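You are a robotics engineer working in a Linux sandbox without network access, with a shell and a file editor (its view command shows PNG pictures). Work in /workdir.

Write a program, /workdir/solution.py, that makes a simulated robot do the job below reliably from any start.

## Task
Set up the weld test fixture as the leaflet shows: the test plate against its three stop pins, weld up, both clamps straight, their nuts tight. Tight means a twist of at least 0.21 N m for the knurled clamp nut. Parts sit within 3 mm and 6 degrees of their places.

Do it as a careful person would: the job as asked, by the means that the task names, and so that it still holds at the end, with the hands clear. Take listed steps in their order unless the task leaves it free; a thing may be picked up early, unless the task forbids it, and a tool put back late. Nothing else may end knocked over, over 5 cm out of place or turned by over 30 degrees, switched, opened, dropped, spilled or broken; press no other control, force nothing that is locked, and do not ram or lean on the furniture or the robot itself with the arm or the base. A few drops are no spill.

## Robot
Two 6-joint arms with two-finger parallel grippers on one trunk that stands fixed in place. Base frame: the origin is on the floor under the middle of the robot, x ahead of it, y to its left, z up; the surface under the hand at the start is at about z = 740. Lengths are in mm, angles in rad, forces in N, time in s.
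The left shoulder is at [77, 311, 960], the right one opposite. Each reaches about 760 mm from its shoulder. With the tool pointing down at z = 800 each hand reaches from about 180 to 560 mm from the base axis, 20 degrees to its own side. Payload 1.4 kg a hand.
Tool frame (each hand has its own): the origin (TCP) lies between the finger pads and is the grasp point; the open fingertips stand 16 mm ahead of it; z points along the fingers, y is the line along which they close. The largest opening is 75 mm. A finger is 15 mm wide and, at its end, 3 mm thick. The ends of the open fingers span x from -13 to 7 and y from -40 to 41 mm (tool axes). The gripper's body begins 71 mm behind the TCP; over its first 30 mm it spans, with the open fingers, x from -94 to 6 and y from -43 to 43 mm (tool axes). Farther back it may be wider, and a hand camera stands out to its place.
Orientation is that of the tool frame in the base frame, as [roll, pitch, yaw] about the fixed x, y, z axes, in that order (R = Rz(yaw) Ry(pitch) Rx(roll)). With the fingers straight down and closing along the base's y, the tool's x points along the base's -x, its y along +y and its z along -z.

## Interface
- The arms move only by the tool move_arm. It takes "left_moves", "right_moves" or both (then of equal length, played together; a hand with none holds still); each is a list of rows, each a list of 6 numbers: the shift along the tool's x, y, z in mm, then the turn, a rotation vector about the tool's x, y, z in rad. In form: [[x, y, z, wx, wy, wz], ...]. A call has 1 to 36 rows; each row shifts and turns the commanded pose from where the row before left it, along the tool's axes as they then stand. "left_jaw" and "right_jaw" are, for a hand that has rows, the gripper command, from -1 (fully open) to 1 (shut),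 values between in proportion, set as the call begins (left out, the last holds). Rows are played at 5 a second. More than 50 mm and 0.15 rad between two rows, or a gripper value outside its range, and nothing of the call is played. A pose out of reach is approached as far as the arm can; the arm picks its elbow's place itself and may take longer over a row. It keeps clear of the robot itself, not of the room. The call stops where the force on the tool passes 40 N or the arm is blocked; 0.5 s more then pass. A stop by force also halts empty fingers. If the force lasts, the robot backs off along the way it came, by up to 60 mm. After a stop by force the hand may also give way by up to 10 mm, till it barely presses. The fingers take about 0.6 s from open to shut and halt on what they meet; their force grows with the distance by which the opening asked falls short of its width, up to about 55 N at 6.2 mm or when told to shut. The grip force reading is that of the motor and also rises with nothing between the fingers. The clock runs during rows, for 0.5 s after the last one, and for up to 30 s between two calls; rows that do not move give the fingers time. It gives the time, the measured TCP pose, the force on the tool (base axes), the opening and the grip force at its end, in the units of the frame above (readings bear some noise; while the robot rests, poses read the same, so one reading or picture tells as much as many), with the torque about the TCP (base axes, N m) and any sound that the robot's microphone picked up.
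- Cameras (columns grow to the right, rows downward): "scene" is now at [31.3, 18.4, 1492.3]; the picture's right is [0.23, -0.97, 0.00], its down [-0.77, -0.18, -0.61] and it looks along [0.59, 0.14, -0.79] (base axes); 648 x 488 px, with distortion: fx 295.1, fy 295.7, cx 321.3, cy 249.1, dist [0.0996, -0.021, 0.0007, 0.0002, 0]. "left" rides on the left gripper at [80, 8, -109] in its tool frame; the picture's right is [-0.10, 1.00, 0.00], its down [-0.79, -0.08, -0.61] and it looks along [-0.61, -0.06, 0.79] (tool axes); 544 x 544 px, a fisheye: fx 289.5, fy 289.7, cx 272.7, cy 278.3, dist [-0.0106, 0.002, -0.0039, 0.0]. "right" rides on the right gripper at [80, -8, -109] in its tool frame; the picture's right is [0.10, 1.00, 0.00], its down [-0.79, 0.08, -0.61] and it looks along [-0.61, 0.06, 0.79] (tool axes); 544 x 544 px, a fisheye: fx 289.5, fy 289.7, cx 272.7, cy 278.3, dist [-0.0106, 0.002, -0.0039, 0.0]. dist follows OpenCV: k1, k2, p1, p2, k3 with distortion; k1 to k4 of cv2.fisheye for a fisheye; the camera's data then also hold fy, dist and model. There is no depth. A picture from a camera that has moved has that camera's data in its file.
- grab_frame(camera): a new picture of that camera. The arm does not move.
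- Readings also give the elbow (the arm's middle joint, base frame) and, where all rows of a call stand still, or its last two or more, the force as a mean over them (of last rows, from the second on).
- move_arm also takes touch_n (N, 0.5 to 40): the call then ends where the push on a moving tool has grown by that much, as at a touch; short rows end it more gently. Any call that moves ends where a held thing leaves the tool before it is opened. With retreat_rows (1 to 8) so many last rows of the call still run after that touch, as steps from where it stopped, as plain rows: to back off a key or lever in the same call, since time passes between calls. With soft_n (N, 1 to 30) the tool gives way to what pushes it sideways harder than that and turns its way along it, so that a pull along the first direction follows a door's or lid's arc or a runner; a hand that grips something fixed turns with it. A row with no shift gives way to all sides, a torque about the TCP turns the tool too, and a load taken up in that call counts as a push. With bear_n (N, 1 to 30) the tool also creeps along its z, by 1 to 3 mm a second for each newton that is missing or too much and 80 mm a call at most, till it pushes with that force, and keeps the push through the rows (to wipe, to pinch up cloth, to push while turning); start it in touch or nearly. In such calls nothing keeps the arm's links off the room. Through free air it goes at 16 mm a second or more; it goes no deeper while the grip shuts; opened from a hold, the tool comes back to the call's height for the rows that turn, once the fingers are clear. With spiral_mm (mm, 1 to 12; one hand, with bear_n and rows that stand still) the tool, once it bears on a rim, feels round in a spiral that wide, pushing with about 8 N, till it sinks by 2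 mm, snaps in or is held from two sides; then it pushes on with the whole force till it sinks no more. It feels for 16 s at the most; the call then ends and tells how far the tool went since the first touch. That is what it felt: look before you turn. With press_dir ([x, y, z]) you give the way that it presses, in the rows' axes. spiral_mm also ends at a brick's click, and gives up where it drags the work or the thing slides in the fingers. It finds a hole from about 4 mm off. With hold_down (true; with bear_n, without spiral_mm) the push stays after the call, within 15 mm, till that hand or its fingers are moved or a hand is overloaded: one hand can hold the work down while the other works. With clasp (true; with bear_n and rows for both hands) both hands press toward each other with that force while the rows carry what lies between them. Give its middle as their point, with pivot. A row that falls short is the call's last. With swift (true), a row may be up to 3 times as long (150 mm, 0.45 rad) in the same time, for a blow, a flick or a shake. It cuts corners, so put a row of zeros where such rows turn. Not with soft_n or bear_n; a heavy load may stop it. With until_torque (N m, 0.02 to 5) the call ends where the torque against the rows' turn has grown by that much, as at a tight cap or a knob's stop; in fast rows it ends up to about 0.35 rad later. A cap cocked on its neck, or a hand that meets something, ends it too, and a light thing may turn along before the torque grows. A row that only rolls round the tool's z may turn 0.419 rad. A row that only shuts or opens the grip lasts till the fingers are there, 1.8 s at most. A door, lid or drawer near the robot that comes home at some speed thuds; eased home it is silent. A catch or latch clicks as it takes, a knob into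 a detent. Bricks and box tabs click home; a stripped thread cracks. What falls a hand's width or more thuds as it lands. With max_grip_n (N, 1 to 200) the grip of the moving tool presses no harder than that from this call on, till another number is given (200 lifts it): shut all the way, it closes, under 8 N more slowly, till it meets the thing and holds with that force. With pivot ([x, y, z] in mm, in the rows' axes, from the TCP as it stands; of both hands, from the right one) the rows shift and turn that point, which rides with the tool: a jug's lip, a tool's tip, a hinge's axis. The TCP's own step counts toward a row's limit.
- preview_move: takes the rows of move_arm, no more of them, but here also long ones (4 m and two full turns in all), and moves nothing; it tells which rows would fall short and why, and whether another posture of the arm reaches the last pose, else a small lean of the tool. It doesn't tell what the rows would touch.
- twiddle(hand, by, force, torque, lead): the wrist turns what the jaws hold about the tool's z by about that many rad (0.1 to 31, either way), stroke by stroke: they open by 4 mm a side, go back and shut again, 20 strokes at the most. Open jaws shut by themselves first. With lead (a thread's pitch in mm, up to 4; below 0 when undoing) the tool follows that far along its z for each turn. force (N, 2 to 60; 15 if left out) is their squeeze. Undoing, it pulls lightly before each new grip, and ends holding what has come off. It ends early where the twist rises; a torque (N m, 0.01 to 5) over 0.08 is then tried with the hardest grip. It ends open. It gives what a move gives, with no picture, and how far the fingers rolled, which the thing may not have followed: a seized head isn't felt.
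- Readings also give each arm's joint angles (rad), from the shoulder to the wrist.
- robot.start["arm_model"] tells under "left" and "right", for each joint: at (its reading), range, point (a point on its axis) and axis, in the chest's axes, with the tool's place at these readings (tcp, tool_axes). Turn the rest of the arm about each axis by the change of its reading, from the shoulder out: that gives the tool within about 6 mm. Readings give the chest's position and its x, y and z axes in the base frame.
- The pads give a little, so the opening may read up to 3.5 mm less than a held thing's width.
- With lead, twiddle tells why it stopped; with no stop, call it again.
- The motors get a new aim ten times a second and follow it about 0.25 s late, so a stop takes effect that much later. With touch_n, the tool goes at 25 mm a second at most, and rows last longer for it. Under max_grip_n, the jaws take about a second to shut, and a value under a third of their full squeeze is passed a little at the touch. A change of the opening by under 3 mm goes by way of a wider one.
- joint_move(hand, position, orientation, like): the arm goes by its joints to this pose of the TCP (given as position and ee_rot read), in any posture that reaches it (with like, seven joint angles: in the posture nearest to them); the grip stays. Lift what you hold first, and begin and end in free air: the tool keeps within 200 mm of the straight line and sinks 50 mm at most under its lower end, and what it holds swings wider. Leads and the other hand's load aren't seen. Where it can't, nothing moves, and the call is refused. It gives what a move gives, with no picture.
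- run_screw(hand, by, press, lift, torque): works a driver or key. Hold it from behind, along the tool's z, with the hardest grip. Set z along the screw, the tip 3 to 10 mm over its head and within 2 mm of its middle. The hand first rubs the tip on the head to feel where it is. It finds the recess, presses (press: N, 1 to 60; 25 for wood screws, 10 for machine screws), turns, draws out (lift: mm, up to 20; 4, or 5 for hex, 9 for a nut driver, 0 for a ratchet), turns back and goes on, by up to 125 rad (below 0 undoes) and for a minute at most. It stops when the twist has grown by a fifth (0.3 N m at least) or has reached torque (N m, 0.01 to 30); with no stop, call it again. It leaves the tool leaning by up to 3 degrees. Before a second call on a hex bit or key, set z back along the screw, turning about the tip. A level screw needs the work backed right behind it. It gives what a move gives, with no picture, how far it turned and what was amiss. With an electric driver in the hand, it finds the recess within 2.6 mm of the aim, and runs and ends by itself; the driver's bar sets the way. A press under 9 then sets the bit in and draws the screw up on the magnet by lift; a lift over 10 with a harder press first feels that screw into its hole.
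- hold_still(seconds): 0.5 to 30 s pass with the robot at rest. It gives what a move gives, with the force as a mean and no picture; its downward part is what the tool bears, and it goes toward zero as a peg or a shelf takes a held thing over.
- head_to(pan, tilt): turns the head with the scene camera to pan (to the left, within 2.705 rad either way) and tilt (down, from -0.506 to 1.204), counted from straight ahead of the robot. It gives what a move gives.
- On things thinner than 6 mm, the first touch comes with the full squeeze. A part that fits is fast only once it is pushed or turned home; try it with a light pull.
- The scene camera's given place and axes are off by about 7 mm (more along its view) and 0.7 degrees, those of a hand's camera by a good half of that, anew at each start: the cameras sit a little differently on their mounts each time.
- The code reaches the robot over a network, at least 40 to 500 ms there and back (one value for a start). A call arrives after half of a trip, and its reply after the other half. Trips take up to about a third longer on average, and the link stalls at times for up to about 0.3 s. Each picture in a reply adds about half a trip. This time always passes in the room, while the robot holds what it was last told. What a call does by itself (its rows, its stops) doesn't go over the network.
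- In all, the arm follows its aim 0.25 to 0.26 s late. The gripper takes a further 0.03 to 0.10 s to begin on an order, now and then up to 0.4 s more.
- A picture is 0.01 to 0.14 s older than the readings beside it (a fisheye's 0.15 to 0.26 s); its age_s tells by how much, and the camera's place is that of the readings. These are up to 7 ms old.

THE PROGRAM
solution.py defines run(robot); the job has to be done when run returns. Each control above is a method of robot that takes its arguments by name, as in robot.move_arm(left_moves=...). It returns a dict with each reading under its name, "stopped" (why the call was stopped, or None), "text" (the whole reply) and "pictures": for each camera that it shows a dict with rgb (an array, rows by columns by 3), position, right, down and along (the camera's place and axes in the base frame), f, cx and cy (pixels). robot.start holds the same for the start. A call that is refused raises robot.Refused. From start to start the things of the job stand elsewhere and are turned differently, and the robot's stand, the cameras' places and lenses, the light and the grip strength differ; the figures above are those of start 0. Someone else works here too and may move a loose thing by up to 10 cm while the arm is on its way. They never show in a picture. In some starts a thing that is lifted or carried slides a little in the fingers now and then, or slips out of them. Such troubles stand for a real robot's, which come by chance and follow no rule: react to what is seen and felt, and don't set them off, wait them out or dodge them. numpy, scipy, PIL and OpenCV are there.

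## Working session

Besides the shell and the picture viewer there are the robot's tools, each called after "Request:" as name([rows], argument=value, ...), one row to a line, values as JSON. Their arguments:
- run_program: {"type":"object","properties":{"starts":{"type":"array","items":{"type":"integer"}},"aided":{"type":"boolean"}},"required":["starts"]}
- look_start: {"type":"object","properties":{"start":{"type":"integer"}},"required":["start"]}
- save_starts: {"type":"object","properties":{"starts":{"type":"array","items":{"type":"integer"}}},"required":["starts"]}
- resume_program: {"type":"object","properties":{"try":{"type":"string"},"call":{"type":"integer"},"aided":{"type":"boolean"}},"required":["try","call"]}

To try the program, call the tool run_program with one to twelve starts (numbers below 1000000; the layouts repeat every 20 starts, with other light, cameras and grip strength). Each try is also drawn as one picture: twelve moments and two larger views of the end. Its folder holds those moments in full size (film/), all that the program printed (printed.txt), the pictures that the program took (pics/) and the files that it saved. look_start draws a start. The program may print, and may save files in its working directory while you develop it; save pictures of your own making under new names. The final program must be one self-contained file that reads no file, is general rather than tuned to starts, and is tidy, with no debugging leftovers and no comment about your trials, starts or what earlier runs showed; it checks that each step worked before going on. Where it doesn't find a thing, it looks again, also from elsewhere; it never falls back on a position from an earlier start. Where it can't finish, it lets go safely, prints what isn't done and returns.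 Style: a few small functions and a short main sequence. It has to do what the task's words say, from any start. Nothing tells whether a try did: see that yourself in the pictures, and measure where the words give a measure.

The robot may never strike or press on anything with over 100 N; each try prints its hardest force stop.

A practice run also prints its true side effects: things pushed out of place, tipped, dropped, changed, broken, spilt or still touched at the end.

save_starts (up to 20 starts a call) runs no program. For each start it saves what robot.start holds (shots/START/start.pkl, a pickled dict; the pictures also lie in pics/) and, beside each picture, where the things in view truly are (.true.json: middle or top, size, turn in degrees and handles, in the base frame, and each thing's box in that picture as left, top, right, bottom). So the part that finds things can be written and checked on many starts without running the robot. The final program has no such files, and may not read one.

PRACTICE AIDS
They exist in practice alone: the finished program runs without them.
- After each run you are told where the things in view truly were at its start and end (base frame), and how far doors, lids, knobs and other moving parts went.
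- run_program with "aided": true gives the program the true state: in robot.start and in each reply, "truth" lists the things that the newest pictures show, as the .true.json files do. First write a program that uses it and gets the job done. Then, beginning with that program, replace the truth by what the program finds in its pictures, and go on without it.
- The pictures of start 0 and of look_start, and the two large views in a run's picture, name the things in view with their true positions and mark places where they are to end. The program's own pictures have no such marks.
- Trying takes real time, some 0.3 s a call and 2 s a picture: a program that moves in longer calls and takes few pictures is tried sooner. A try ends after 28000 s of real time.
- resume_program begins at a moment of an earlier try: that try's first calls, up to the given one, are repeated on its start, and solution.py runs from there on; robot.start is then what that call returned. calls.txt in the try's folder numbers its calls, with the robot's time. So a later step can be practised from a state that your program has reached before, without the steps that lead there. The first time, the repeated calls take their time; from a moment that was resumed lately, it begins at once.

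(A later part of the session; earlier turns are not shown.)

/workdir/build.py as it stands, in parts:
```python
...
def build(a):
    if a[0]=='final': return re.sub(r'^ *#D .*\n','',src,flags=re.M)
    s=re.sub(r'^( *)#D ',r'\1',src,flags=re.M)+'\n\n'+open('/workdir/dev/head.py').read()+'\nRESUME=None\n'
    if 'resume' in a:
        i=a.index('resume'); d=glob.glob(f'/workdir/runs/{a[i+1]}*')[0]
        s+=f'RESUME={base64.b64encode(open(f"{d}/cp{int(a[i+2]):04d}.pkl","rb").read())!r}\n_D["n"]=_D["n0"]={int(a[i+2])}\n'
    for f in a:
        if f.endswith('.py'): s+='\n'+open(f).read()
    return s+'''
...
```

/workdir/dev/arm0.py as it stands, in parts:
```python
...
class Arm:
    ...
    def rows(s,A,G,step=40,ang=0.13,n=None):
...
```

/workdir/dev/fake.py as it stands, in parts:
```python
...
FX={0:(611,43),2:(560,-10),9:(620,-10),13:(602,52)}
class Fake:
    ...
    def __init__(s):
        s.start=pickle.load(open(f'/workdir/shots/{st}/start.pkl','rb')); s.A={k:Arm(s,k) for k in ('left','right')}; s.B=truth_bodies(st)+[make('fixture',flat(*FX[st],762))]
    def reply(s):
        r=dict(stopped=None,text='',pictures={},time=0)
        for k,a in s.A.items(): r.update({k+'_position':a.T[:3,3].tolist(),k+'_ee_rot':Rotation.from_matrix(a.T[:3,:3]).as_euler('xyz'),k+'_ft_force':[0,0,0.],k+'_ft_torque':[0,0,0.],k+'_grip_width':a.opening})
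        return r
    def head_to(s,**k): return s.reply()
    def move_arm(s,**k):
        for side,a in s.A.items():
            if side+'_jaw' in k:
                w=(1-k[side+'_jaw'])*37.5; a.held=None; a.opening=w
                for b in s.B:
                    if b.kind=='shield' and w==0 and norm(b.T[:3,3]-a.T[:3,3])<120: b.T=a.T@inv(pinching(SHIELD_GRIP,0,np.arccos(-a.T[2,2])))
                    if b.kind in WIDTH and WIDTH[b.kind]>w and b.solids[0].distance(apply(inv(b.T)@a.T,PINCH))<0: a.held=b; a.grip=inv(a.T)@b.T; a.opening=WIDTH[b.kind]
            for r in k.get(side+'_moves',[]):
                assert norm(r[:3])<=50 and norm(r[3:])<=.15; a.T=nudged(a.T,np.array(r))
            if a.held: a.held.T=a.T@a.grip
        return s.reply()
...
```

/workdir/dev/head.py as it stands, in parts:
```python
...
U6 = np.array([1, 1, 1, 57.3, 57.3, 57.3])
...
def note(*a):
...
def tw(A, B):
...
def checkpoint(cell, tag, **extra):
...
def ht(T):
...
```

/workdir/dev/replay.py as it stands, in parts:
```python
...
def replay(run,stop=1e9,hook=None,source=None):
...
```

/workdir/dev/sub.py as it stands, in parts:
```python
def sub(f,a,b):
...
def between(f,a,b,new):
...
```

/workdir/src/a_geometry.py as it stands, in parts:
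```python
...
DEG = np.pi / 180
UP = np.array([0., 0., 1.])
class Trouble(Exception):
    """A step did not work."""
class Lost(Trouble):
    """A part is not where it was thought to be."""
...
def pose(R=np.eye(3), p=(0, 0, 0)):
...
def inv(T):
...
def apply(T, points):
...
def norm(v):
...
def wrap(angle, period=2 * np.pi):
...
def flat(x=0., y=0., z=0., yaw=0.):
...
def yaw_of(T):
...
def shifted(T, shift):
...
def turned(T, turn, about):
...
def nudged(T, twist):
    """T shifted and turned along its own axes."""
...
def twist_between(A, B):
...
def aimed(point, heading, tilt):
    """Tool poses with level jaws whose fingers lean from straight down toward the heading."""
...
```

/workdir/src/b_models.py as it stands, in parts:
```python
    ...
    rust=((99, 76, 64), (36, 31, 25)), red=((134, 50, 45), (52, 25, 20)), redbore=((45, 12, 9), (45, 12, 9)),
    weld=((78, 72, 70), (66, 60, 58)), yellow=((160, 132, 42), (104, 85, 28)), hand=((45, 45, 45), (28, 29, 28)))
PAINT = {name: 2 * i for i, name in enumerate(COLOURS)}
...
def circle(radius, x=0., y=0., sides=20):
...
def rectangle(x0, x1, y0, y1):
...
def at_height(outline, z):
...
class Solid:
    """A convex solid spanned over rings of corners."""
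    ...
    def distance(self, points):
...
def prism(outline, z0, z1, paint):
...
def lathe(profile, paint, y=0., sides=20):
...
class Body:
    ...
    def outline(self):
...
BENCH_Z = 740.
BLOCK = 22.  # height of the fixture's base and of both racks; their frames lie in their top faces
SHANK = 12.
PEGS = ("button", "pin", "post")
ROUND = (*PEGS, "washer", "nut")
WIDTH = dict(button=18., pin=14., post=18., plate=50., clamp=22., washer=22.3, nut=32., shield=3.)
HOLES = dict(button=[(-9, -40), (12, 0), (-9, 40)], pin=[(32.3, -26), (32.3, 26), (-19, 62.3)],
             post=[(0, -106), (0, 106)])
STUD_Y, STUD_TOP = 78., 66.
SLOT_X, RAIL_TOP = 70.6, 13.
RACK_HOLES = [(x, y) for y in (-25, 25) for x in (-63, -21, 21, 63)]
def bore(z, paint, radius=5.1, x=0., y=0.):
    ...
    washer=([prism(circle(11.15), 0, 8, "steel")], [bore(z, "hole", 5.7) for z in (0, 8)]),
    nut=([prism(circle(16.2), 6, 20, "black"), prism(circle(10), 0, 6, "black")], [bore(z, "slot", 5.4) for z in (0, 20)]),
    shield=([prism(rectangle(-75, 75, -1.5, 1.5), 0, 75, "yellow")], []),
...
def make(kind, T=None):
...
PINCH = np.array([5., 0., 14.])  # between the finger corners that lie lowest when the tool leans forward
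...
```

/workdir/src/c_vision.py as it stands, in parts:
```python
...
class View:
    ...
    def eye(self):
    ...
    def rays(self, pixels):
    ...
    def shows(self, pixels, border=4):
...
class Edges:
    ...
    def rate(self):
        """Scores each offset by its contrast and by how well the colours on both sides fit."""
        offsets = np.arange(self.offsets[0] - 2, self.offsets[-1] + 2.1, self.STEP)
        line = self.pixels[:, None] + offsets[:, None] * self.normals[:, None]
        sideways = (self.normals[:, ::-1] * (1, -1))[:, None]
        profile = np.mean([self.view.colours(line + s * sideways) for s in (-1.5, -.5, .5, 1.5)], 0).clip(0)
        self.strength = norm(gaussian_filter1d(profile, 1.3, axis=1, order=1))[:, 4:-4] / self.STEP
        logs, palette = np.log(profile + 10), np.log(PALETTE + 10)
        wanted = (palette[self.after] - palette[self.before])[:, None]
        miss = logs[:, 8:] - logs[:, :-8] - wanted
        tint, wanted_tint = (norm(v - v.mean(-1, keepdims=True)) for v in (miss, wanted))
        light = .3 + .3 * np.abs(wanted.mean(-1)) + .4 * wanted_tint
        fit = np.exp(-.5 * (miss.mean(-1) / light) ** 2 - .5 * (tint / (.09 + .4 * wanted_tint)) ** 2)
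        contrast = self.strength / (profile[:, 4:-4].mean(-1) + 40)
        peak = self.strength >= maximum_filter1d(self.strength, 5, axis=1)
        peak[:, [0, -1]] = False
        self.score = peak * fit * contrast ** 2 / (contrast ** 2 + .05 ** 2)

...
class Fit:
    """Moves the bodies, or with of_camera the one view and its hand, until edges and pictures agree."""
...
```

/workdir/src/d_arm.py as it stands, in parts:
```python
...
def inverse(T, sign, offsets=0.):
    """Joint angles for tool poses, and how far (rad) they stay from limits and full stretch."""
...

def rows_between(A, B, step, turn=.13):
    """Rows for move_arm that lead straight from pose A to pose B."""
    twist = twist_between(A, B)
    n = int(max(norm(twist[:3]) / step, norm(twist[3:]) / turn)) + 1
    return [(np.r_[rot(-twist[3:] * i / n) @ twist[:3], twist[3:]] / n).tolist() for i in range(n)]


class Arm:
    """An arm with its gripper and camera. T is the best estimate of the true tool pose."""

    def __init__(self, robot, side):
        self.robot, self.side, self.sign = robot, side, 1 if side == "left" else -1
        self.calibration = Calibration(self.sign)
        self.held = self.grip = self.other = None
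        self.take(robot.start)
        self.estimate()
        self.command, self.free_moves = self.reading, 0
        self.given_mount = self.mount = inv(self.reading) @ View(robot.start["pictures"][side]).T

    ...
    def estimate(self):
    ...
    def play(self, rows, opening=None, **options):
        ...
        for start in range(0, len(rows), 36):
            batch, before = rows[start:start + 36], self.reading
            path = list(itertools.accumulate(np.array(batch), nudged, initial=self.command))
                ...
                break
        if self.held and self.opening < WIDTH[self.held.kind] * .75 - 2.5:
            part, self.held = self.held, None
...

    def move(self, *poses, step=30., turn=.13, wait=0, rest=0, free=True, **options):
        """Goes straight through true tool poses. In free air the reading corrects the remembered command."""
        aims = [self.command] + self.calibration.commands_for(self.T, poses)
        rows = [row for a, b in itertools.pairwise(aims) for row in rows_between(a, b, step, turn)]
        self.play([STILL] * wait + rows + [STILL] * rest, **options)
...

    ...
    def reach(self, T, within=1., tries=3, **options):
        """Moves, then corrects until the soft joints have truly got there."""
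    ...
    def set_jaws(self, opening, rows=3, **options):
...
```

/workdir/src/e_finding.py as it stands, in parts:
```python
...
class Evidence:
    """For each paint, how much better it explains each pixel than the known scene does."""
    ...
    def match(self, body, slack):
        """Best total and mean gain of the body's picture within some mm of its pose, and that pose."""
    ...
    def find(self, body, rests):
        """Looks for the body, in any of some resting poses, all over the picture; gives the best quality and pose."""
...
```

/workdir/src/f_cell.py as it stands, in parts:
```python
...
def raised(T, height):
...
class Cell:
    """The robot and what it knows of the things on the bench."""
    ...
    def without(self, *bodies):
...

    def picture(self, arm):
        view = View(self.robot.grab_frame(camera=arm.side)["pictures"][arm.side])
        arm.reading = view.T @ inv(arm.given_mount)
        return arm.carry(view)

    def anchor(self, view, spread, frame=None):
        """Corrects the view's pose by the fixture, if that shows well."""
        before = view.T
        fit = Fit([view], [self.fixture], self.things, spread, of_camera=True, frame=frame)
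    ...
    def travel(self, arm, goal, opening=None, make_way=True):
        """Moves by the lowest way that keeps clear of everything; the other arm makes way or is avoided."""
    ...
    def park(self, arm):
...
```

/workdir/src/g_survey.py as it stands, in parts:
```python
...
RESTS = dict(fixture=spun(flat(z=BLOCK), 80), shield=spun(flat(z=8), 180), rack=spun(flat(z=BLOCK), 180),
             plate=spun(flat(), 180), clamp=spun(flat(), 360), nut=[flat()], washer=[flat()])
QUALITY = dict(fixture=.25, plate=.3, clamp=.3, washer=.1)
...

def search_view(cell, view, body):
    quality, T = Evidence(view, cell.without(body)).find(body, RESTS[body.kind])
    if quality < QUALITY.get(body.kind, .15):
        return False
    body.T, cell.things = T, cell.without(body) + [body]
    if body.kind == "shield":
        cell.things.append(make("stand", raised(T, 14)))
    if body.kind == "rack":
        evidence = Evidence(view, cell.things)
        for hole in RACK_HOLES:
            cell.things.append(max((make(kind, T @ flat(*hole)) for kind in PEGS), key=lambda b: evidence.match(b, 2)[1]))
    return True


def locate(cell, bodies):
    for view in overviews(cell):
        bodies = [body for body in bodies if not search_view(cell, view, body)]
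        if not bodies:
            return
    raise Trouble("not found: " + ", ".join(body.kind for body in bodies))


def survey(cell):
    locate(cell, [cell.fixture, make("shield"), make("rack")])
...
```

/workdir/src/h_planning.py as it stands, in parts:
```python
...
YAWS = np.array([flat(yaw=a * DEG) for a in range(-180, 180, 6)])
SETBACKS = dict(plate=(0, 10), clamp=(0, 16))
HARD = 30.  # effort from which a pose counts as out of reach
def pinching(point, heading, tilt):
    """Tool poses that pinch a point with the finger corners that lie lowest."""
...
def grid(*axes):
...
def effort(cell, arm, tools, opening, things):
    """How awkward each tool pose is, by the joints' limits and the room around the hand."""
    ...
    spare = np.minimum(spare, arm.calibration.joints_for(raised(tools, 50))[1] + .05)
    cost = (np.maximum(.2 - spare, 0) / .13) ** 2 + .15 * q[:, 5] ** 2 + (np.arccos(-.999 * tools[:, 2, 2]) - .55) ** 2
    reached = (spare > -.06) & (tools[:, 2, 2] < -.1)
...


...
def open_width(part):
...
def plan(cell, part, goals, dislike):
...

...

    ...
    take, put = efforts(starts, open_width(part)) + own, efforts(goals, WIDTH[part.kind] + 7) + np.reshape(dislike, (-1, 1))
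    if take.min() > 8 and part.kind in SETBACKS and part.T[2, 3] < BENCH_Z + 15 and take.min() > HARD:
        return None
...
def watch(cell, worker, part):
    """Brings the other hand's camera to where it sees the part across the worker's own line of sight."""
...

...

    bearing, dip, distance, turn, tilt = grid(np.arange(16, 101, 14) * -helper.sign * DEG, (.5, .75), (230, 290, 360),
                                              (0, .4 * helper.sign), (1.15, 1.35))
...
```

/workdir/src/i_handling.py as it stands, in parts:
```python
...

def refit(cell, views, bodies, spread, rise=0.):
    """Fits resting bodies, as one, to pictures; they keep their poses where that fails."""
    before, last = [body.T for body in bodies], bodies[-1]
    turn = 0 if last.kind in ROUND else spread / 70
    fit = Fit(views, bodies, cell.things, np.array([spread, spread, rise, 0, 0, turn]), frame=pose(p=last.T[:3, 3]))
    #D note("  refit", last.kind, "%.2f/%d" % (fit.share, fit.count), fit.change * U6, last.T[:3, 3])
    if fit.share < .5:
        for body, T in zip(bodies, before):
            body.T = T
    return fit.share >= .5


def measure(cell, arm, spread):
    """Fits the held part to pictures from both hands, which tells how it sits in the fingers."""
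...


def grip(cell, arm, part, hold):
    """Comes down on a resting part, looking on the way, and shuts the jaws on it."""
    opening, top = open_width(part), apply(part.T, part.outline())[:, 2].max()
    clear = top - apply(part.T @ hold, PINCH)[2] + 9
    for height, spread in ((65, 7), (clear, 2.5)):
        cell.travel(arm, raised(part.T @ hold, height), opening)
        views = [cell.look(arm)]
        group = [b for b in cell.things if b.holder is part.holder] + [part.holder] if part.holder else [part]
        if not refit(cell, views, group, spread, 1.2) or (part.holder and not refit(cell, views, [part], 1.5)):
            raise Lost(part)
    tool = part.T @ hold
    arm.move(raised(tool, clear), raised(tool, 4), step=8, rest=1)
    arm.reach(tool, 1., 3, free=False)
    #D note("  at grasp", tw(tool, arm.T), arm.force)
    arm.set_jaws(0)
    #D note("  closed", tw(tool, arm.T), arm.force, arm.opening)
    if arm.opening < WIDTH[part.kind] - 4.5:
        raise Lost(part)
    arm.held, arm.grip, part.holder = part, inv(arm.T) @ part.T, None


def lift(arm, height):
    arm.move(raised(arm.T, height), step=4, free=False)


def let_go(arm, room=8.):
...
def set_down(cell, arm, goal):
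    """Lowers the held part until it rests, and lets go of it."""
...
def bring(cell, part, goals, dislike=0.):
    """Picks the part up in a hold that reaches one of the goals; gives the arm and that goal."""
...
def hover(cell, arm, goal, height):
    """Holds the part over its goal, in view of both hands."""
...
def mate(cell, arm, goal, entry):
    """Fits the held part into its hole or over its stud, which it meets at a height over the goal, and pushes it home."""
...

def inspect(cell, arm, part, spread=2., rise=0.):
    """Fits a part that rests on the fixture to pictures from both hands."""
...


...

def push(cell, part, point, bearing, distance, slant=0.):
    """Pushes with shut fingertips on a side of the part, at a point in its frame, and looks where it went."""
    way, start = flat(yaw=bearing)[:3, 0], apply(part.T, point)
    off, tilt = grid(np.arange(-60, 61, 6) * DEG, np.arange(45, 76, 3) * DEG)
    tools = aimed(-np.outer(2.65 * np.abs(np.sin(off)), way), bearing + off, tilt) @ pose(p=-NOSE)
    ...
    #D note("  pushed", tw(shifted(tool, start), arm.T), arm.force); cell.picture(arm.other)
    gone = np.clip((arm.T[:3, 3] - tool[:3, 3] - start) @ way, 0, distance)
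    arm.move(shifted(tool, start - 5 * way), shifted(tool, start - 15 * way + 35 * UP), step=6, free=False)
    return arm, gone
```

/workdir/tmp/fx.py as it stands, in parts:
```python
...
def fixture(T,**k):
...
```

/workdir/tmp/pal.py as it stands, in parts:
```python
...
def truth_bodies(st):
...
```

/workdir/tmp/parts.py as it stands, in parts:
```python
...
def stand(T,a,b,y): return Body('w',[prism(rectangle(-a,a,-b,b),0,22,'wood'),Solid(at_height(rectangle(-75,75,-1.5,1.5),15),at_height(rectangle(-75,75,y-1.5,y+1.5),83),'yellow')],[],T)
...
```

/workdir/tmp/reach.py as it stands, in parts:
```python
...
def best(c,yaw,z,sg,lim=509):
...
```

View /workdir/tmp/a.png

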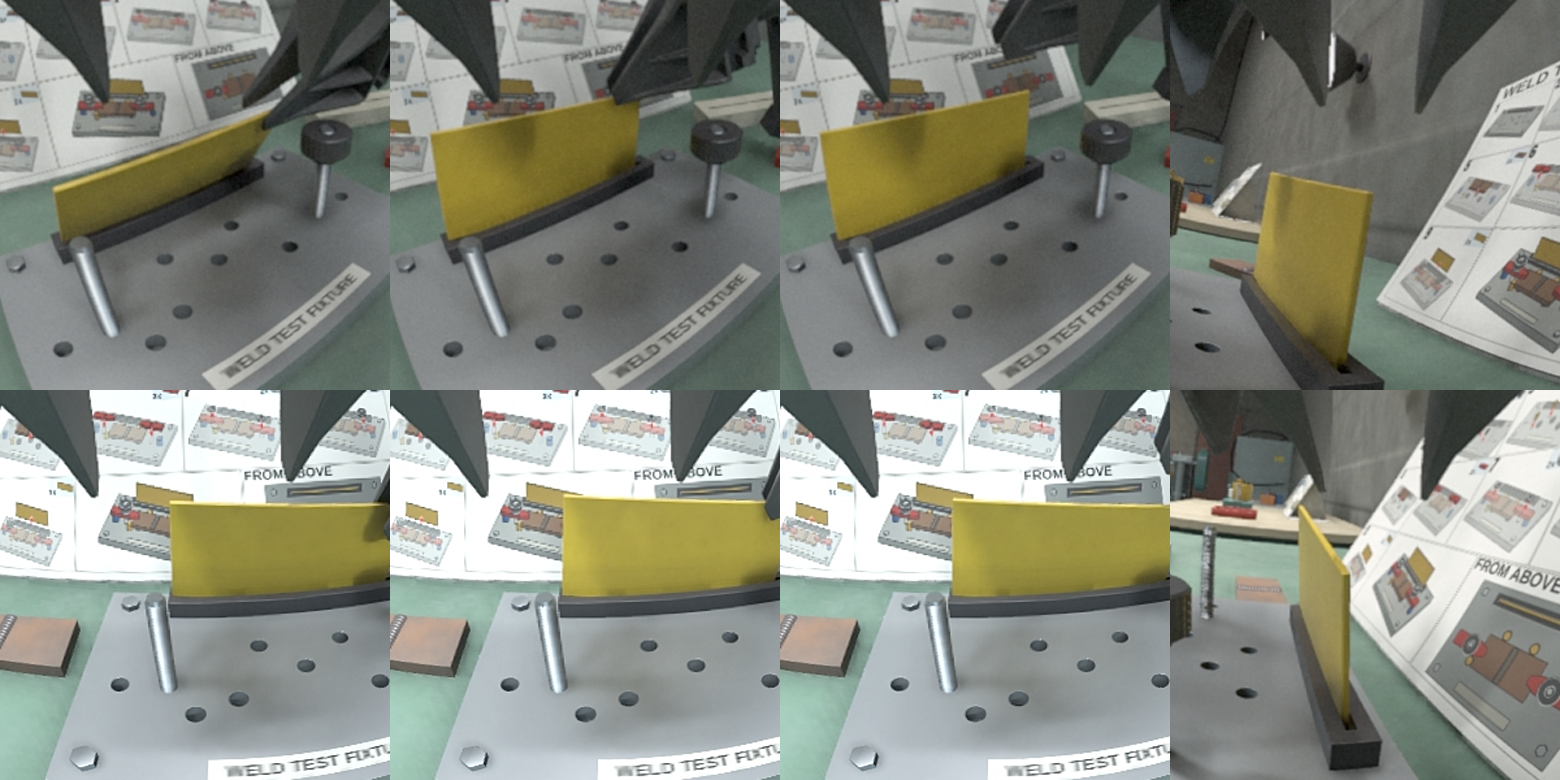

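```bash
cd /workdir && cat > tmp/board.py <<'E'
import sys,glob; sys.path.insert(0,'dev')
from replay import *
from scipy.optimize import minimize
for run in ('008_start0','008_start2','008_start9','008_start13'):
    V=[]
    def hook(g):
        old=g['Cell'].look; old2=g['Cell'].scene_picture
        def look(self,arm): v=old(self,arm); V.append(v); g['cell']=self; return v
        def sp(self,*a): v=old2(self,*a); V.append(v); return v
        g['Cell'].look=look; g['Cell'].scene_picture=sp
    g=replay(run,37,hook); F=g['cell'].fixture.T; D=[]
    for v in V:
        px=np.stack(np.mgrid[:v.rgb.shape[0]:3,:v.rgb.shape[1]:3][::-1],-1).reshape(-1,2); rays=v.rays(px); ok=v.shows(px)&~np.isfinite(g['cast'](v.eye,rays,v.hands)[0])
        gr=cv2.morphologyEx(v.rgb.min(-1),cv2.MORPH_CLOSE,np.ones((9,9)))[::3,::3].reshape(-1); w=np.where(gr>1.9*np.median(gr[ok]),1.,-.6)
        D.append((g['apply'](g['inv'](F),v.eye),rays[ok]@F[:3,:3],w[ok]))
    def f(p):
        x,y,yaw,lean,w,h=p; T=g['flat'](x,y,-22,yaw/100)@g['pose'](g['rot']((0,lean/100,0))); s=0
        for e,r,m in D:
            e=g['apply'](g['inv'](T),e); r=r@T[:3,:3]; t=-e[0]/r[:,0]; q=e+r*t[:,None]
            d=np.minimum(np.minimum(w-abs(q[:,1]),q[:,2]),h-q[:,2]); s+=(m*(t>0)*np.clip(d/4+.5,0,1)).sum()
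        return -s
    r=minimize(f,[140,0,0,25,150,220],method='Powell'); print(run,F[:2,3],r.x,r.fun)
E
python3 tmp/board.py; python3 - <<'E'
import cv2,numpy as np
ims=[cv2.resize(cv2.imread(f'/workdir/shots/{s}/pics/000_scene.png')[50:370,130:560],None,fx=.72,fy=.72,interpolation=cv2.INTER_AREA) for s in range(20)]
cv2.imwrite('/workdir/tmp/a.png',np.vstack([np.hstack(ims[i:i+5]) for i in range(0,20,5)]))
E
```

```text
008_start0 [610.7  42.7] [198.6 -53.5  -6.7  47.9 210.5 298.8] -7339.058512440288
008_start2 [556.1  -7.1] [137.2 138.7   2.7  48.6 149.6 299.7] -7585.22365154878
008_start9 [623.1  -4.8] [182.   39.2  -8.6  49.2 211.3 302.5] -8617.387611013812
008_start13 [598.5  53.1] [204.5  45.2  21.8  29.8 126.  251.4] -1747.8161462881276
```

View /workdir/tmp/a.png

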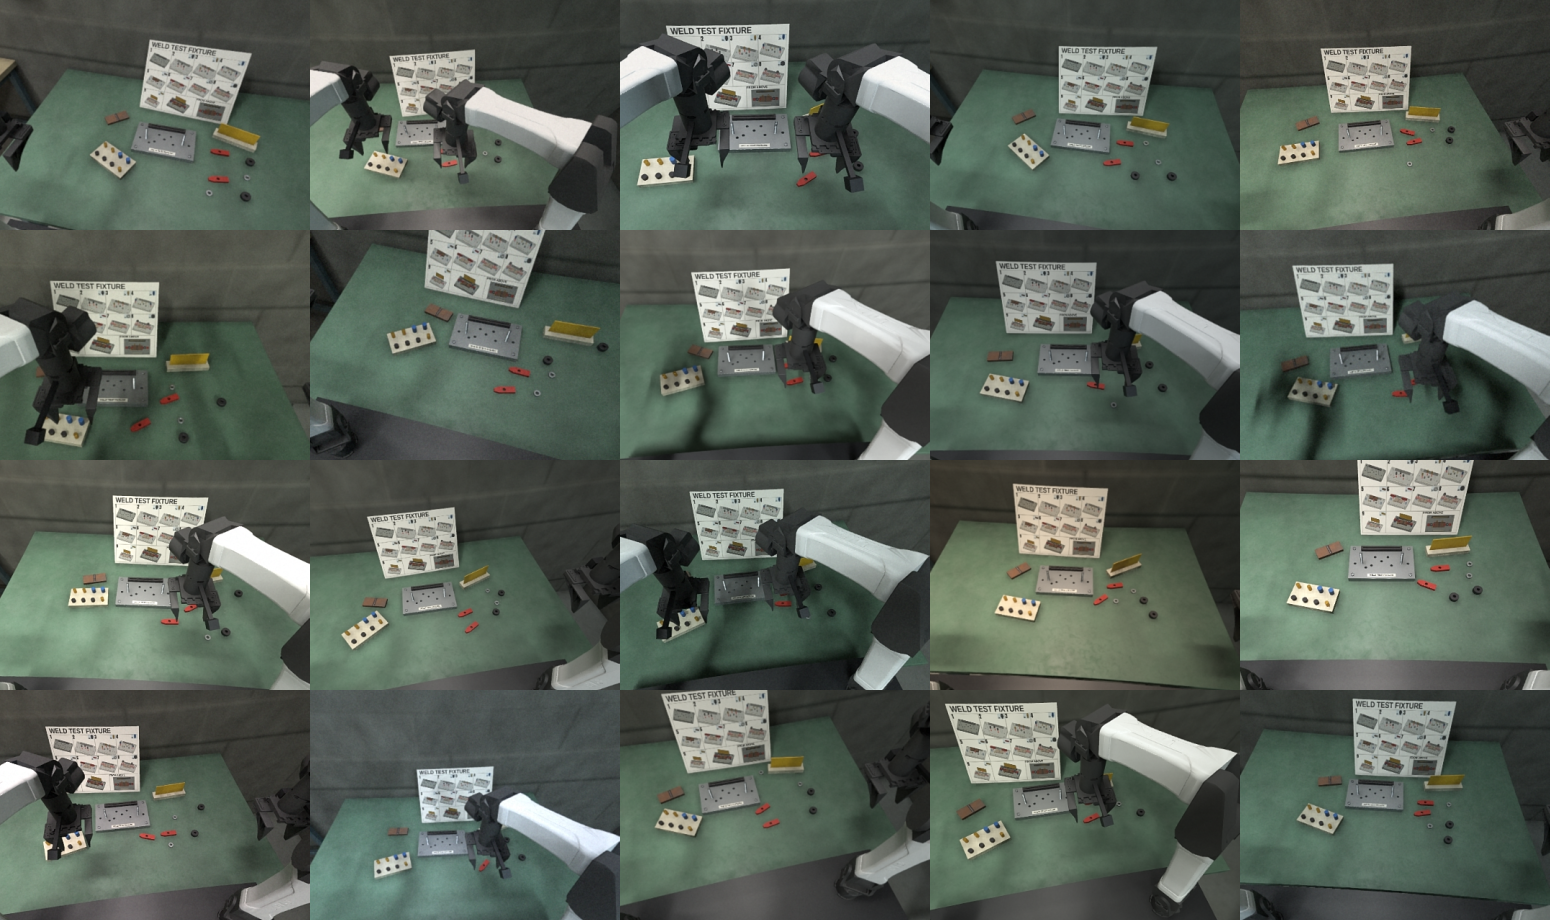

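```bash
cd /workdir && python3 - <<'E'
import sys; sys.path.insert(0,'dev')
from sub import *
# models
sub('b_models.py','hand=((45, 45, 45), (28, 29, 28)))','hand=((45, 45, 45), (28, 29, 28)),\n    paper=((150, 150, 146), (150, 150, 146)))')
sub('b_models.py','    trunk=(','    leaflet=([Solid([at_height(rectangle(x, x + 2, -210, 210), z) for x, z in ((0, 0), (140, 265))], "paper")], []),\n    trunk=(')
sub('b_models.py','nut=([prism(circle(16.2), 6, 20, "black"), prism(circle(10), 0, 6, "black")], [bore(z, "slot", 5.4) for z in (0, 20)]),',
 'nut=([lathe([(15.4, 6), (16.2, 6.8), (16.2, 19.2), (15.4, 20)], "black"), lathe([(9.3, 0), (10, .7), (10, 6)], "black")],\n         [bore(z, "slot", 5.4) for z in (0, 20)]),')
sub('b_models.py','STUD_Y, STUD_TOP = 78., 66.','STUD_Y, STUD_TOP = 78., 66.\nTHREAD_TOP, PITCH = 54.6, 1.5  # where a nut\'s underside is when its thread takes')
# vision
sub('c_vision.py','        light = .3 + .3 * np.abs(wanted.mean(-1)) + .4 * wanted_tint\n',
 '        light = .3 + np.abs(wanted.mean(-1)) * np.where(miss.mean(-1) * wanted.mean(-1) > 0, 1.2, .3) + .4 * wanted_tint\n')
sub('c_vision.py','(tint / (.09 + .4 * wanted_tint))','(tint / (.09 + .4 * wanted_tint + .06 * np.abs(wanted.mean(-1))))')
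# arm
sub('d_arm.py','''def rows_between(A, B, step, turn=.13):
    """Rows for move_arm that lead straight from pose A to pose B."""
    twist = twist_between(A, B)
    n = int(max(norm(twist[:3]) / step, norm(twist[3:]) / turn)) + 1''','''def rows_between(A, B, step, turn, sign):
    """Rows for move_arm that lead straight from pose A to pose B, slowly where the elbow has much to do."""
    twist, elbow = twist_between(A, B), np.ptp(inverse(np.array([A, B]), sign)[0][:, 2])
    n = int(max(norm(twist[:3]) / step, 220 * elbow / step, norm(twist[3:]) / turn)) + 1''')
sub('d_arm.py','rows_between(a, b, step, turn)','rows_between(a, b, step, turn, self.sign)')
sub('d_arm.py','self.command, self.free_moves = self.reading, 0','self.command, self.free_moves, self.settled = self.reading, 0, True')
sub('d_arm.py','batch, before = rows[start:start + 36], self.reading','batch, before, self.settled = rows[start:start + 36], self.reading, False')
sub('f_cell.py','''    def picture(self, arm):
''','''    def picture(self, arm):
        if not (arm.settled and arm.other.settled):
            reply = self.robot.hold_still(seconds=.5)
            for each in self.arms:
                each.take(reply)
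                each.estimate()
                each.settled = True
''')
sub('h_planning.py','.15 * q[:, 5] ** 2','.7 * q[:, 5] ** 2')
sub('h_planning.py','np.arange(16, 101, 14) * -helper.sign * DEG, (.5, .75), (230, 290, 360),','np.arange(16, 101, 14) * -helper.sign * DEG, (.4, .7), (220, 270, 330, 420),')
sub('h_planning.py','if take.min() > 8 and part.kind in SETBACKS and part.T[2, 3] < BENCH_Z + 15 and take.min() > HARD:','if take.min() > HARD and part.kind in SETBACKS:')
# survey
between('g_survey.py','def search_view(','def locate(','''def search_view(cell, view, body):
    quality, T = Evidence(view, cell.without(body)).find(body, RESTS[body.kind])
    if quality < QUALITY.get(body.kind, .15):
        return False
    body.T, cell.things = T, cell.without(body) + [body]
    if body.kind == "fixture":
        board = make("leaflet", T @ flat(175, 10, -BLOCK))
        board.T = Evidence(view, cell.things).match(board, 100)[2]
        Fit([view], [board], cell.things, np.array([15, 15, 0, 0, 0, .08]))
        #D note("  leaflet", tw(T, board.T))
        cell.things.append(board)
    if body.kind == "shield":
        body.holder = make("stand", raised(T, 14))
        cell.things.append(body.holder)
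    if body.kind == "rack":
        evidence = Evidence(view, cell.things)
        for hole in RACK_HOLES:
            cell.things.append(max((make(kind, T @ flat(*hole)) for kind in PEGS), key=lambda b: evidence.match(b, 2)[1]))
            cell.things[-1].holder = body
    return True


''')
# handling
between('i_handling.py','def refit(','def measure(','''def refit(cell, views, bodies, spread, rise=0.):
    """Fits resting bodies, as one, to pictures. Gives the share of edges that agree, or 0 and leaves the poses."""
    before, last = [body.T for body in bodies], bodies[-1]
    turn, lean = 0 if last.kind in ROUND else spread / 70, .03 * (last.kind == "shield")
    fit = Fit(views, bodies, cell.things, np.array([spread, spread, rise, lean, lean, turn]), frame=pose(p=last.T[:3, 3]))
    #D note("  refit", last.kind, "%.2f/%d" % (fit.share, fit.count), fit.change * U6, last.T[:3, 3])
    if fit.share < .45:
        for body, T in zip(bodies, before):
            body.T = T
    return fit.share * (fit.share >= .45)


''')
between('i_handling.py','def grip(','def lift(','''def grip(cell, arm, part, hold):
    """Comes down on a resting part, looking on the way, and shuts the jaws on it."""
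    def tool(height=0.):
        return raised((flat(*part.T[:3, 3], yaw_of(part.T)) if part.holder else part.T) @ hold, height)

    clear = apply(part.T, part.outline())[:, 2].max() - apply(tool(), PINCH)[2] + 9
    group = [b for b in cell.things if b.holder is part.holder] + [part.holder] if part.holder else [part]
    for height, spread in ((65, 7), (clear, 2.5)):
        cell.travel(arm, tool(height), open_width(part))
        views = [cell.look(arm)]
        if not refit(cell, views, group, spread, 1.2) or (part.holder and not refit(cell, views, [part], .8)):
            raise Lost(part)
    arm.move(tool(clear), tool(4), step=8, rest=1)
    arm.reach(tool(), 1., 3, step=4, free=False)
    #D note("  at grasp", tw(tool(), arm.T), arm.force)
    arm.set_jaws(0)
    #D note("  closed", tw(tool(), arm.T), arm.force, arm.opening)
    if arm.opening < least_opening(part):
        raise Lost(part)
    arm.held, arm.grip, part.holder = part, inv(arm.T) @ part.T, None
    arm.grip[1, 3] -= apply(arm.grip, part.solids[0].middle)[1] * (part.kind in ROUND)


''')
sub('d_arm.py','self.opening < WIDTH[self.held.kind] * .75 - 2.5','self.opening < least_opening(self.held)')
sub('d_arm.py','class Arm:','''def least_opening(part):
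    return max(.7 * WIDTH[part.kind] - 4, .8)


class Arm:''')
between('i_handling.py','def inspect(','NOSE =','''def inspect(cell, part, guesses, spread, rise=0.):
    """Fits a part on the fixture to pictures from both hands, from whichever guess suits best."""
    views, results = [cell.look(arm) for arm in cell.arms], []
    for part.T in guesses:
        results.append((refit(cell, views, [part], spread, rise), part.T))
    share, part.T = max(results, key=lambda result: result[0])
    if not share:
        raise Lost(part)


''')
sub('i_handling.py','def push(cell, part, point, bearing, distance, slant=0.):\n    """Pushes with shut fingertips on a side of the part, at a point in its frame, and looks where it went."""',
 'def push(cell, part, point, bearing, distance, slant=0., angles=range(-60, 61, 6)):\n    """Pushes with shut fingertips, which point at one of some angles to the push, on a point in the part\'s frame."""')
sub('i_handling.py','grid(np.arange(-60, 61, 6) * DEG,','grid(np.array(angles) * DEG,')
sub('i_handling.py','''    gone = np.clip((arm.T[:3, 3] - tool[:3, 3] - start) @ way, 0, distance)
''','')
sub('i_handling.py','''    return arm, gone
''','')
E
cat > src/j_steps.py <<'E'
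# ---------------------------------------------------------------- the leaflet's steps

def turn_from(seat, part):
    return wrap(yaw_of(part.T) - yaw_of(seat), 2 * np.pi if part.kind == "clamp" else np.pi)


def set_round(cell, part, seat):
    """A peg goes into its hole, a washer over its stud, and a nut onto the start of the thread."""
    height = seat[2, 3] - cell.fixture.T[2, 3]
    rest = THREAD_TOP if part.kind == "nut" else height
    arm, goal = bring(cell, part, raised(seat, rest - height) @ YAWS)
    mate(cell, arm, goal, SHANK if part.kind in PEGS else STUD_TOP - rest)


def check_round(cell, part, seat):
    inspect(cell, part, [seat], 1., 2.)
    if norm(part.T[:3, 3] - seat[:3, 3]) > 2.8:
        raise Trouble(f"a {part.kind} is not seated")


def set_plate(cell, part, seat):
    """Lays the plate on its buttons a little short of the pins, leaning it as far as reach demands."""
    lean, turn, flip = grid(np.arange(0, 22, 3) * DEG, np.arange(-10, 11, 5) * DEG, (0, np.pi))
    goals = np.array([turned(flat(-3.5 - 30 * abs(t), -3 - 20 * abs(t), 14, np.pi / 2 + t + f), (0, -b, 0), (-18, 0, 14))
                      for b, t, f in zip(lean, turn, flip)])
    arm, goal = bring(cell, part, cell.fixture.T @ goals, (lean / .15) ** 2 + (turn / .08) ** 2)
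    #D note("  plate goal", tw(seat, goal))
    hover(cell, arm, goal, 12)
    set_down(cell, arm, goal)
    part.T = flat(*goal[:2, 3], seat[2, 3], yaw_of(seat) + turn_from(seat, part))


def seat_plate(cell, part, seat):
    """Pushes the plate against the two pins behind it and the one at its left end."""
    guesses = [part.T]
    for attempt in range(9):
        inspect(cell, part, guesses, 3.5)
        gaps = part.solids[0].distance(apply(inv(part.T) @ cell.fixture.T, at_height(HOLES["pin"], 20))) - WIDTH["pin"] / 2
        #D note("  gaps", gaps, tw(seat, part.T))
        if attempt >= 2 and gaps.max() < .6 + .1 * attempt:
            return
        if attempt == 0 or (attempt > 1 and gaps[:2].max() > gaps[2]):
            push(cell, part, (0, 25, 7), yaw_of(cell.fixture.T), gaps[:2].mean() + 3)
        else:
            push(cell, part, (-55, 17, 7), yaw_of(seat), gaps[2] + 5, slant=-.25)
        guesses = [seat, seat @ flat(-gaps[2]), part.T]
    raise Trouble("the plate does not lie against its pins")


def set_clamp(cell, part, seat):
    turns = np.arange(-36, 37, 4) * DEG
    arm, goal = bring(cell, part, np.array([seat @ flat(yaw=t) for t in turns]), np.abs(turns) * 4)
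    mate(cell, arm, goal, STUD_TOP - 26)


def straighten(cell, part, seat):
    """Turns a clamp about its stud by pushing on whichever end stands out to the front."""
    front, extra, turn, guesses = -np.sign(seat[0, 1]), 0., np.inf, [part.T]
    for attempt in range(9):
        inspect(cell, part, guesses, 4.)
        turn, before = turn_from(seat, part), turn
        #D note("  clamp", tw(seat, part.T))
        if abs(turn) < (2.2 + .3 * attempt) * DEG:
            return
        extra, lever = extra + .8 if turn / before > .5 else 0., -32 if turn * front < 0 else 16
        push(cell, part, (lever, 11 * front, 8), yaw_of(seat) + turn / 2 - front * np.pi / 2, .8 * abs(lever * turn) + extra)
        guesses = [seat @ flat(yaw=turn * share) for share in (.15, .6)]
    raise Trouble("a clamp is not straight")


def around(nut_pose, heading, tilt):
    """Tool poses that have the nut's rim well between the pads."""
    return aimed(apply(nut_pose, (0, 0, 13)), heading, tilt) @ pose(p=(-1, 0, -8))


def plan_stroke(cell, nut, seat):
    """The arm, tilt and headings of the longest easy clockwise stroke around a nut."""
    tilts, headings, strokes = np.arange(25, 58, 4) * DEG, np.arange(147, -148, -7) * DEG, []
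    for arm in cell.arms:
        for tilt, costs in zip(tilts, effort(cell, arm, around(seat, headings, tilts[:, None]), 44, cell.without(nut))):
            runs = itertools.groupby(range(len(headings)), lambda i: costs[i] < 3.5)
            strokes += [(arm, tilt, headings[list(run)]) for easy, run in runs if easy]
    if max((len(stroke[2]) for stroke in strokes), default=0) < 4:
        raise Trouble("a nut is out of reach")
    return max(strokes, key=lambda stroke: len(stroke[2]) - 10 * stroke[1])


def tighten(cell, nut, seat):
    """Runs the nut down stroke by stroke, until it is seen at its seat and the limited grip slips on it."""
    arm, tilt, headings = plan_stroke(cell, nut, seat)
    #D note("  strokes", arm.side, tilt / DEG, headings[[0, -1]] / DEG)
    cell.travel(arm, raised(around(nut.T, headings[-1], tilt), 25), 44)
    cell.park(arm.other)
    cell.look(arm)
    height, twists, at_seat = nut.T[2, 3] - seat[2, 3], [], 0
    arm.move(around(nut.T, headings[-1], tilt), step=6, rest=1)
    for stroke in range(int(12 * 2 * np.pi / np.ptp(headings))):
        nut.T = raised(seat, height)
        arm.move(*around(nut.T, headings[::-1], tilt), step=16, opening=44, wait=2, free=False)
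        if stroke % 3 == 0 and refit(cell, [cell.look(arm)], [nut], .4, 1.5):
            height = nut.T[2, 3] - seat[2, 3]
        arc = around(raised(seat, height), headings, tilt)
        arm.move(arc[0], arc[0], *arc, step=16, opening=0, free=False, max_grip_n=GRIP_ON_NUT + 8 * max(at_seat - 3, 0))
        twists.append(arm.torque[2])
        #D note("  stroke", stroke, "h %.1f" % height, tw(arc[-1], arm.T), arm.torque[2], arm.opening)
        height = max(height - PITCH * np.ptp(headings) / (2 * np.pi), 0)
        at_seat = at_seat + 1 if height < .6 else 0
        if height < 1.5 and twists[-1] - min(np.median(twists), .12) > (1.4 if at_seat < 8 else 1) * TIGHT:
            #D if TEST: test_nut(cell, arm, arc)
            let_go(arm, 14, max_grip_n=200)
            watch(cell, arm, nut)
            return check_round(cell, nut, seat)
    let_go(arm, 14, max_grip_n=200)
    raise Trouble("a nut does not get tight")


def take_shield(cell, part, goals, dislike):
    """Shuts the wide-open jaws on one end of the shield, which turns it with its stand as far as reach demands."""
    arm, tools = cell.right, pinching(SHIELD_GRIP, 0, np.arange(45, 79, 3) * DEG)
    flip, turn = grid((0, np.pi), np.arange(-45, 46, 2) * DEG)
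    pivots = np.minimum(31 / np.tan(np.abs(turn)) - 75, 20)
    starts = np.array([flat(yaw=f) @ turned(np.eye(4), UP * t, np.array([x, 0, 0])) for f, t, x in zip(flip, turn, pivots)])
    upright = flat(*part.T[:3, 3], yaw_of(part.T))
    take = effort(cell, arm, upright @ starts[:, None] @ tools, 75, cell.without(part)) + (turn[:, None] / .22) ** 2
    put = effort(cell, arm, goals[:, None] @ tools, 16, cell.without(part)) + dislike[:, None]
    hold = np.argmin(take.min(0) + put.min(0))
    start = starts[take[:, hold].argmin()]
    #D note("  shield plan", take[:, hold].min(), put[:, hold].min(), "turn", turn[take[:, hold].argmin()] / DEG, ht(upright @ start @ tools[hold]), ht(goals[put[:, hold].argmin()] @ tools[hold]))
    if take[:, hold].min() + put[:, hold].min() > 2 * HARD:
        raise Trouble("the shield is out of reach")
    #D stand = part.holder; was = stand.T
    grip(cell, arm, part, start @ tools[hold])
    arm.grip = inv(tools[hold])
    #D stand.T = raised(arm.T @ arm.grip, 14); stand.T = flat(*stand.T[:2, 3], 762, yaw_of(stand.T))
    lift(arm, 30)
    #D refit(cell, [cell.look(arm)], [stand], 7); note("  STAND", tw(was, stand.T))
    return arm, goals[put[:, hold].argmin()]


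def set_shield(cell, part, seat):
    """Draws the leaning shield's lower edge into the mouth of the slot, then tips it upright so that it slides in."""
    leans, axes, upright = np.arange(4, 36, 2) * DEG, cell.fixture.T[:3, :3], raised(seat, RAIL_TOP)
    corner = apply(upright, (-75, 0, 0))
    arm, goal = take_shield(cell, part, np.array([turned(upright, -axes[:, 1] * lean, corner) for lean in leans]), leans * 12)
    #D note("  lean", tw(upright, goal))

    def held_at(x, y, z, pitch, yaw):
        return shifted(turned(goal, axes @ (pitch, 0, yaw) * DEG, corner), axes @ (x, y, z)) @ inv(arm.grip)

    hover(cell, arm, goal, 12)
    arm.move(held_at(1.5, 5, 5, 1.5, -.4), step=4, rest=1)
    measure(cell, arm, 1.)
    for place in ((1.5, 5, -4, 1.5, -.4), (-2.5, -3, -4, 1.5, -.4), (-2.5, -2.5, -4, -.5, -.4), (-2.5, -1.5, -4, -.5, .7)):
        arm.move(held_at(*place), step=1.5, turn=.008, free=False)
        #D note("  shield", place, tw(goal, part.T), arm.force); g = arm.grip; measure(cell, arm, 1.); note("     seen", apply(inv(upright) @ part.T, [(-75, 1.5, 0), (75, 1.5, 0)]).ravel()); arm.grip = g
    arm.held = None
    arm.set_jaws(16)
    turns, tilt = np.arange(0, 50, 2) * DEG, np.arccos(-arm.T[2, 2])
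    tools = pinching(apply(upright, SHIELD_GRIP) + axes[:, 0] * 5, yaw_of(seat) - turns, tilt + 0 * turns)
    cost = effort(cell, arm, tools, 16, cell.without(part)) + 8 * turns
    #D note("  upright", cost.min(), ht(tools[cost.argmin()]))
    arm.move(tools[cost.argmin()], step=2, turn=.02, free=False)
    #D note("  uprighted", tw(tools[cost.argmin()], arm.T), arm.force); cell.picture(arm.other)
    let_go(arm, 15)


def seat_shield(cell, part, seat):
    """Pushes the shield along its slot while one of its ends rides on the rail."""
    for _ in range(5):
        inspect(cell, part, [nudged(seat, np.array([4 * end, 0, 6.3 * abs(end), 0, -.085 * end, 0])) for end in (0, 1, -1)], 2., 2.)
        ends = apply(inv(seat) @ part.T, [(-75, 0, 0), (75, 0, 0)])
        #D note("  ends", ends.ravel(), tw(seat, part.T))
        if ends[:, 2].max() < 2.5:
            return
        end = np.sign(ends[1, 2] - ends[0, 2])
        push(cell, part, (75 * end, -5, 23 - ends[:, 2].max()), yaw_of(seat) + np.pi * (end > 0), abs(ends[:, 0].mean()) + 6,
             angles=end * np.arange(57, 76, 6))
    raise Trouble("the shield does not sit in its slot")


SHIELD_GRIP = np.array([-58., 0., 58.])
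TIGHT, GRIP_ON_NUT = .21, 32.
STEPS = [*((kind, flat(*hole), set_round, check_round) for kind in PEGS for hole in HOLES[kind]),
         ("plate", flat(0, 0, 14, np.pi / 2), set_plate, seat_plate),
         *(("clamp", flat(0, side * STUD_Y, 26, -side * np.pi / 2), set_clamp, straighten) for side in (1, -1)),
         *(("washer", flat(0, side * STUD_Y, 38), set_round, check_round) for side in (1, -1)),
         *(("nut", flat(0, side * STUD_Y, 46), set_round, tighten) for side in (1, -1)),
         ("shield", flat(SLOT_X, 0, 0, np.pi / 2), set_shield, seat_shield)]


def assemble(cell):
    for kind, place, put, finish in STEPS[len(cell.placed):]:
        part, seat = next(b for b in cell.things if b.kind == kind and b not in cell.placed), cell.fixture.T @ place
        #D note("STEP", kind, place[:3, 3])
        put(cell, part, seat)
        finish(cell, part, seat)
        #D note("  RESULT", kind, tw(seat, part.T))
        cell.placed.append(part)
        #D checkpoint(cell, kind)


def run(robot):
    cell = Cell(robot)
    survey(cell)
    #D checkpoint(cell, "survey")
    assemble(cell)
    for arm in cell.arms:
        cell.park(arm)
E
echo "TEST = False" >> dev/head.py
cat > tmp/exp2.py <<'E'
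TEST = True
def test_nut(cell, arm, arc):
    if arm.side == "right":
        for k in range(2):
            arm.move(*arc[::-1], step=16, opening=44, wait=2, free=False)
            arm.move(arc[0], arc[0], *arc, step=16, opening=0, free=False, max_grip_n=200)
            note("  FULL GRIP", tw(arc[-1], arm.T), arm.torque[2], arm.opening)
E
python3 - <<'E'
import sys; sys.path.insert(0,'/workdir/dev')
from sub import *
sub('/workdir/dev/fake.py',"    def head_to(s,**k): return s.reply()","""    def head_to(s,**k): return s.reply()
    hold_still=head_to
    def snap(s,b):
        for kind,place,*_ in STEPS:
            seat=s.B[-1].T@place
            if b and kind==b.kind and norm(seat[:3,3]-b.T[:3,3])<20: b.T=seat if kind!='clamp' else seat@flat(yaw=.045)""")
sub('/workdir/dev/fake.py',"*37.5; a.held=None;","*37.5; s.snap(a.held); a.held=None;")
sub('/workdir/dev/fake.py',"k+'_ft_torque':[0,0,0.]","k+'_ft_torque':[0,0,0.5]")
sub('/workdir/dev/fake.py',"truth_bodies(st)+[","truth_bodies(st)+[make('leaflet',flat(FX[st][0]+190,0,740)),")
E
time timeout 570 python3 dev/fake.py 9 tmp/exp2.py; grep "leaflet\|STEP\|plan\|push\|strokes\|upright \|watch\|merit -" tmp/fake.log | cut -c1-150
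```

```text
0   leaflet [190.7   9.1 -22.    0.    0.    0. ]
0 STEP button [ -9. -40.   0.]
0   plan button left take 0.6 on 0.5 direct 1.1 from [461 183 767] h-25 t45 to [611 -50 767] h-42 t45 True
0   watch 133 69 0.48
0 STEP button [12.  0.  0.]
0   plan button left take 0.5 on 0.5 direct 1.0 from [475 222 767] h-7 t42 to [632 -10 767] h-24 t42 True
0   travel left [626.5  -7.8 802.8] top 902 merit -2.4
0   watch 133 53 0.42
0 STEP button [-9. 40.  0.]
0   plan button left take 0.5 on 0.8 direct 1.3 from [488 262 767] h-7 t51 to [611  30 767] h12 t51 True
0   watch 172 17 0.30
0 STEP pin [ 32.3 -26.    0. ]
0   plan pin left take 0.3 on 0.4 direct 0.7 from [521 206 772] h-19 t51 to [652 -36 771] h-24 t51 True
0   watch 133 52 0.52
0 STEP pin [32.3 26.   0. ]
0   plan pin left take 0.3 on 0.7 direct 1.0 from [535 245 772] h-7 t54 to [652  16 771] h12 t54 True
0   watch 112 15 0.29
0 STEP pin [-19.   62.3   0. ]
0   plan pin left take 0.3 on 0.9 direct 1.3 from [447 143 772] h-19 t57 to [601  52 771] h-6 t57 True
0   watch 166 37 0.54
0 STEP post [   0. -106.    0.]
0   plan post right take 0.2 on 0.4 direct 0.6 from [494 126 773] h47 t51 to [ 620 -116  773] h48 t51 True
0   watch 101 56 0.59
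0 STEP post [  0. 106.   0.]
0   plan post left take 0.2 on 0.5 direct 0.6 from [508 166 773] h-19 t48 to [620  96 773] h-54 t48 True
0   watch 101 62 0.56
0 STEP plate [ 0.  0. 14.]
0   plan plate left take 1.1 on 3.2 direct 4.3 from [649 284 745] h-28 t51 to [613 -15 782] h-78 t52 True
0   watch 72 81 0.51
0   push plate right 3.3 mm cost 0.9 [-8 -2 -5] h18 t45
0   watch 134 41 0.70
0   pushed [ 3.2 -0.1 -0.2 -0.   0.   0. ] [0. 0. 0.]
0   push plate right 5.2 mm cost 2.0 [-5 -6 -6] h42 t54
0   watch 36 109 0.94
0   pushed [ 1.2  5.2 -0.2 -0.   0.   0. ] [0. 0. 0.]
0 STEP clamp [ 0. 78. 26.]
0   plan clamp right take 1.5 on 6.2 direct inf from [ 441 -152  744] h84 t36 to [400   0 744] h0 t36 False
0   plan clamp left take 1.0 on 2.4 direct 3.3 from [400   0 744] h0 t48 to [620  68 792] h-74 t48 True
0   watch 40 61 0.62
0   push clamp left 1.2 mm cost 0.7 [-8  1 -5] h-11 t45
0   watch 102 47 0.72
0   pushed [ 1.2  0.  -0.   0.   0.  -0. ] [0. 0. 0.]
0 STEP clamp [  0. -78.  26.]
0   plan clamp left take 1.8 on 2.8 direct 4.6 from [ 488 -198  744] h-84 t51 to [611 -75 793] h-58 t51 True
0   watch 40 76 0.62Traceback (most recent call last):
  File "/workdir/dev/fake.py", line 40, in <module>
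    _run(Fake())
    ~~~~^^^^^^^^
  File "<string>", line 1476, in run
  File "<string>", line 1466, in assemble
  File "<string>", line 1330, in straighten
  File "<string>", line 1245, in inspect
Lost: the clamp is not where it was

real	1m40.728s
user	2m59.711s
sys	0m2.290s
```

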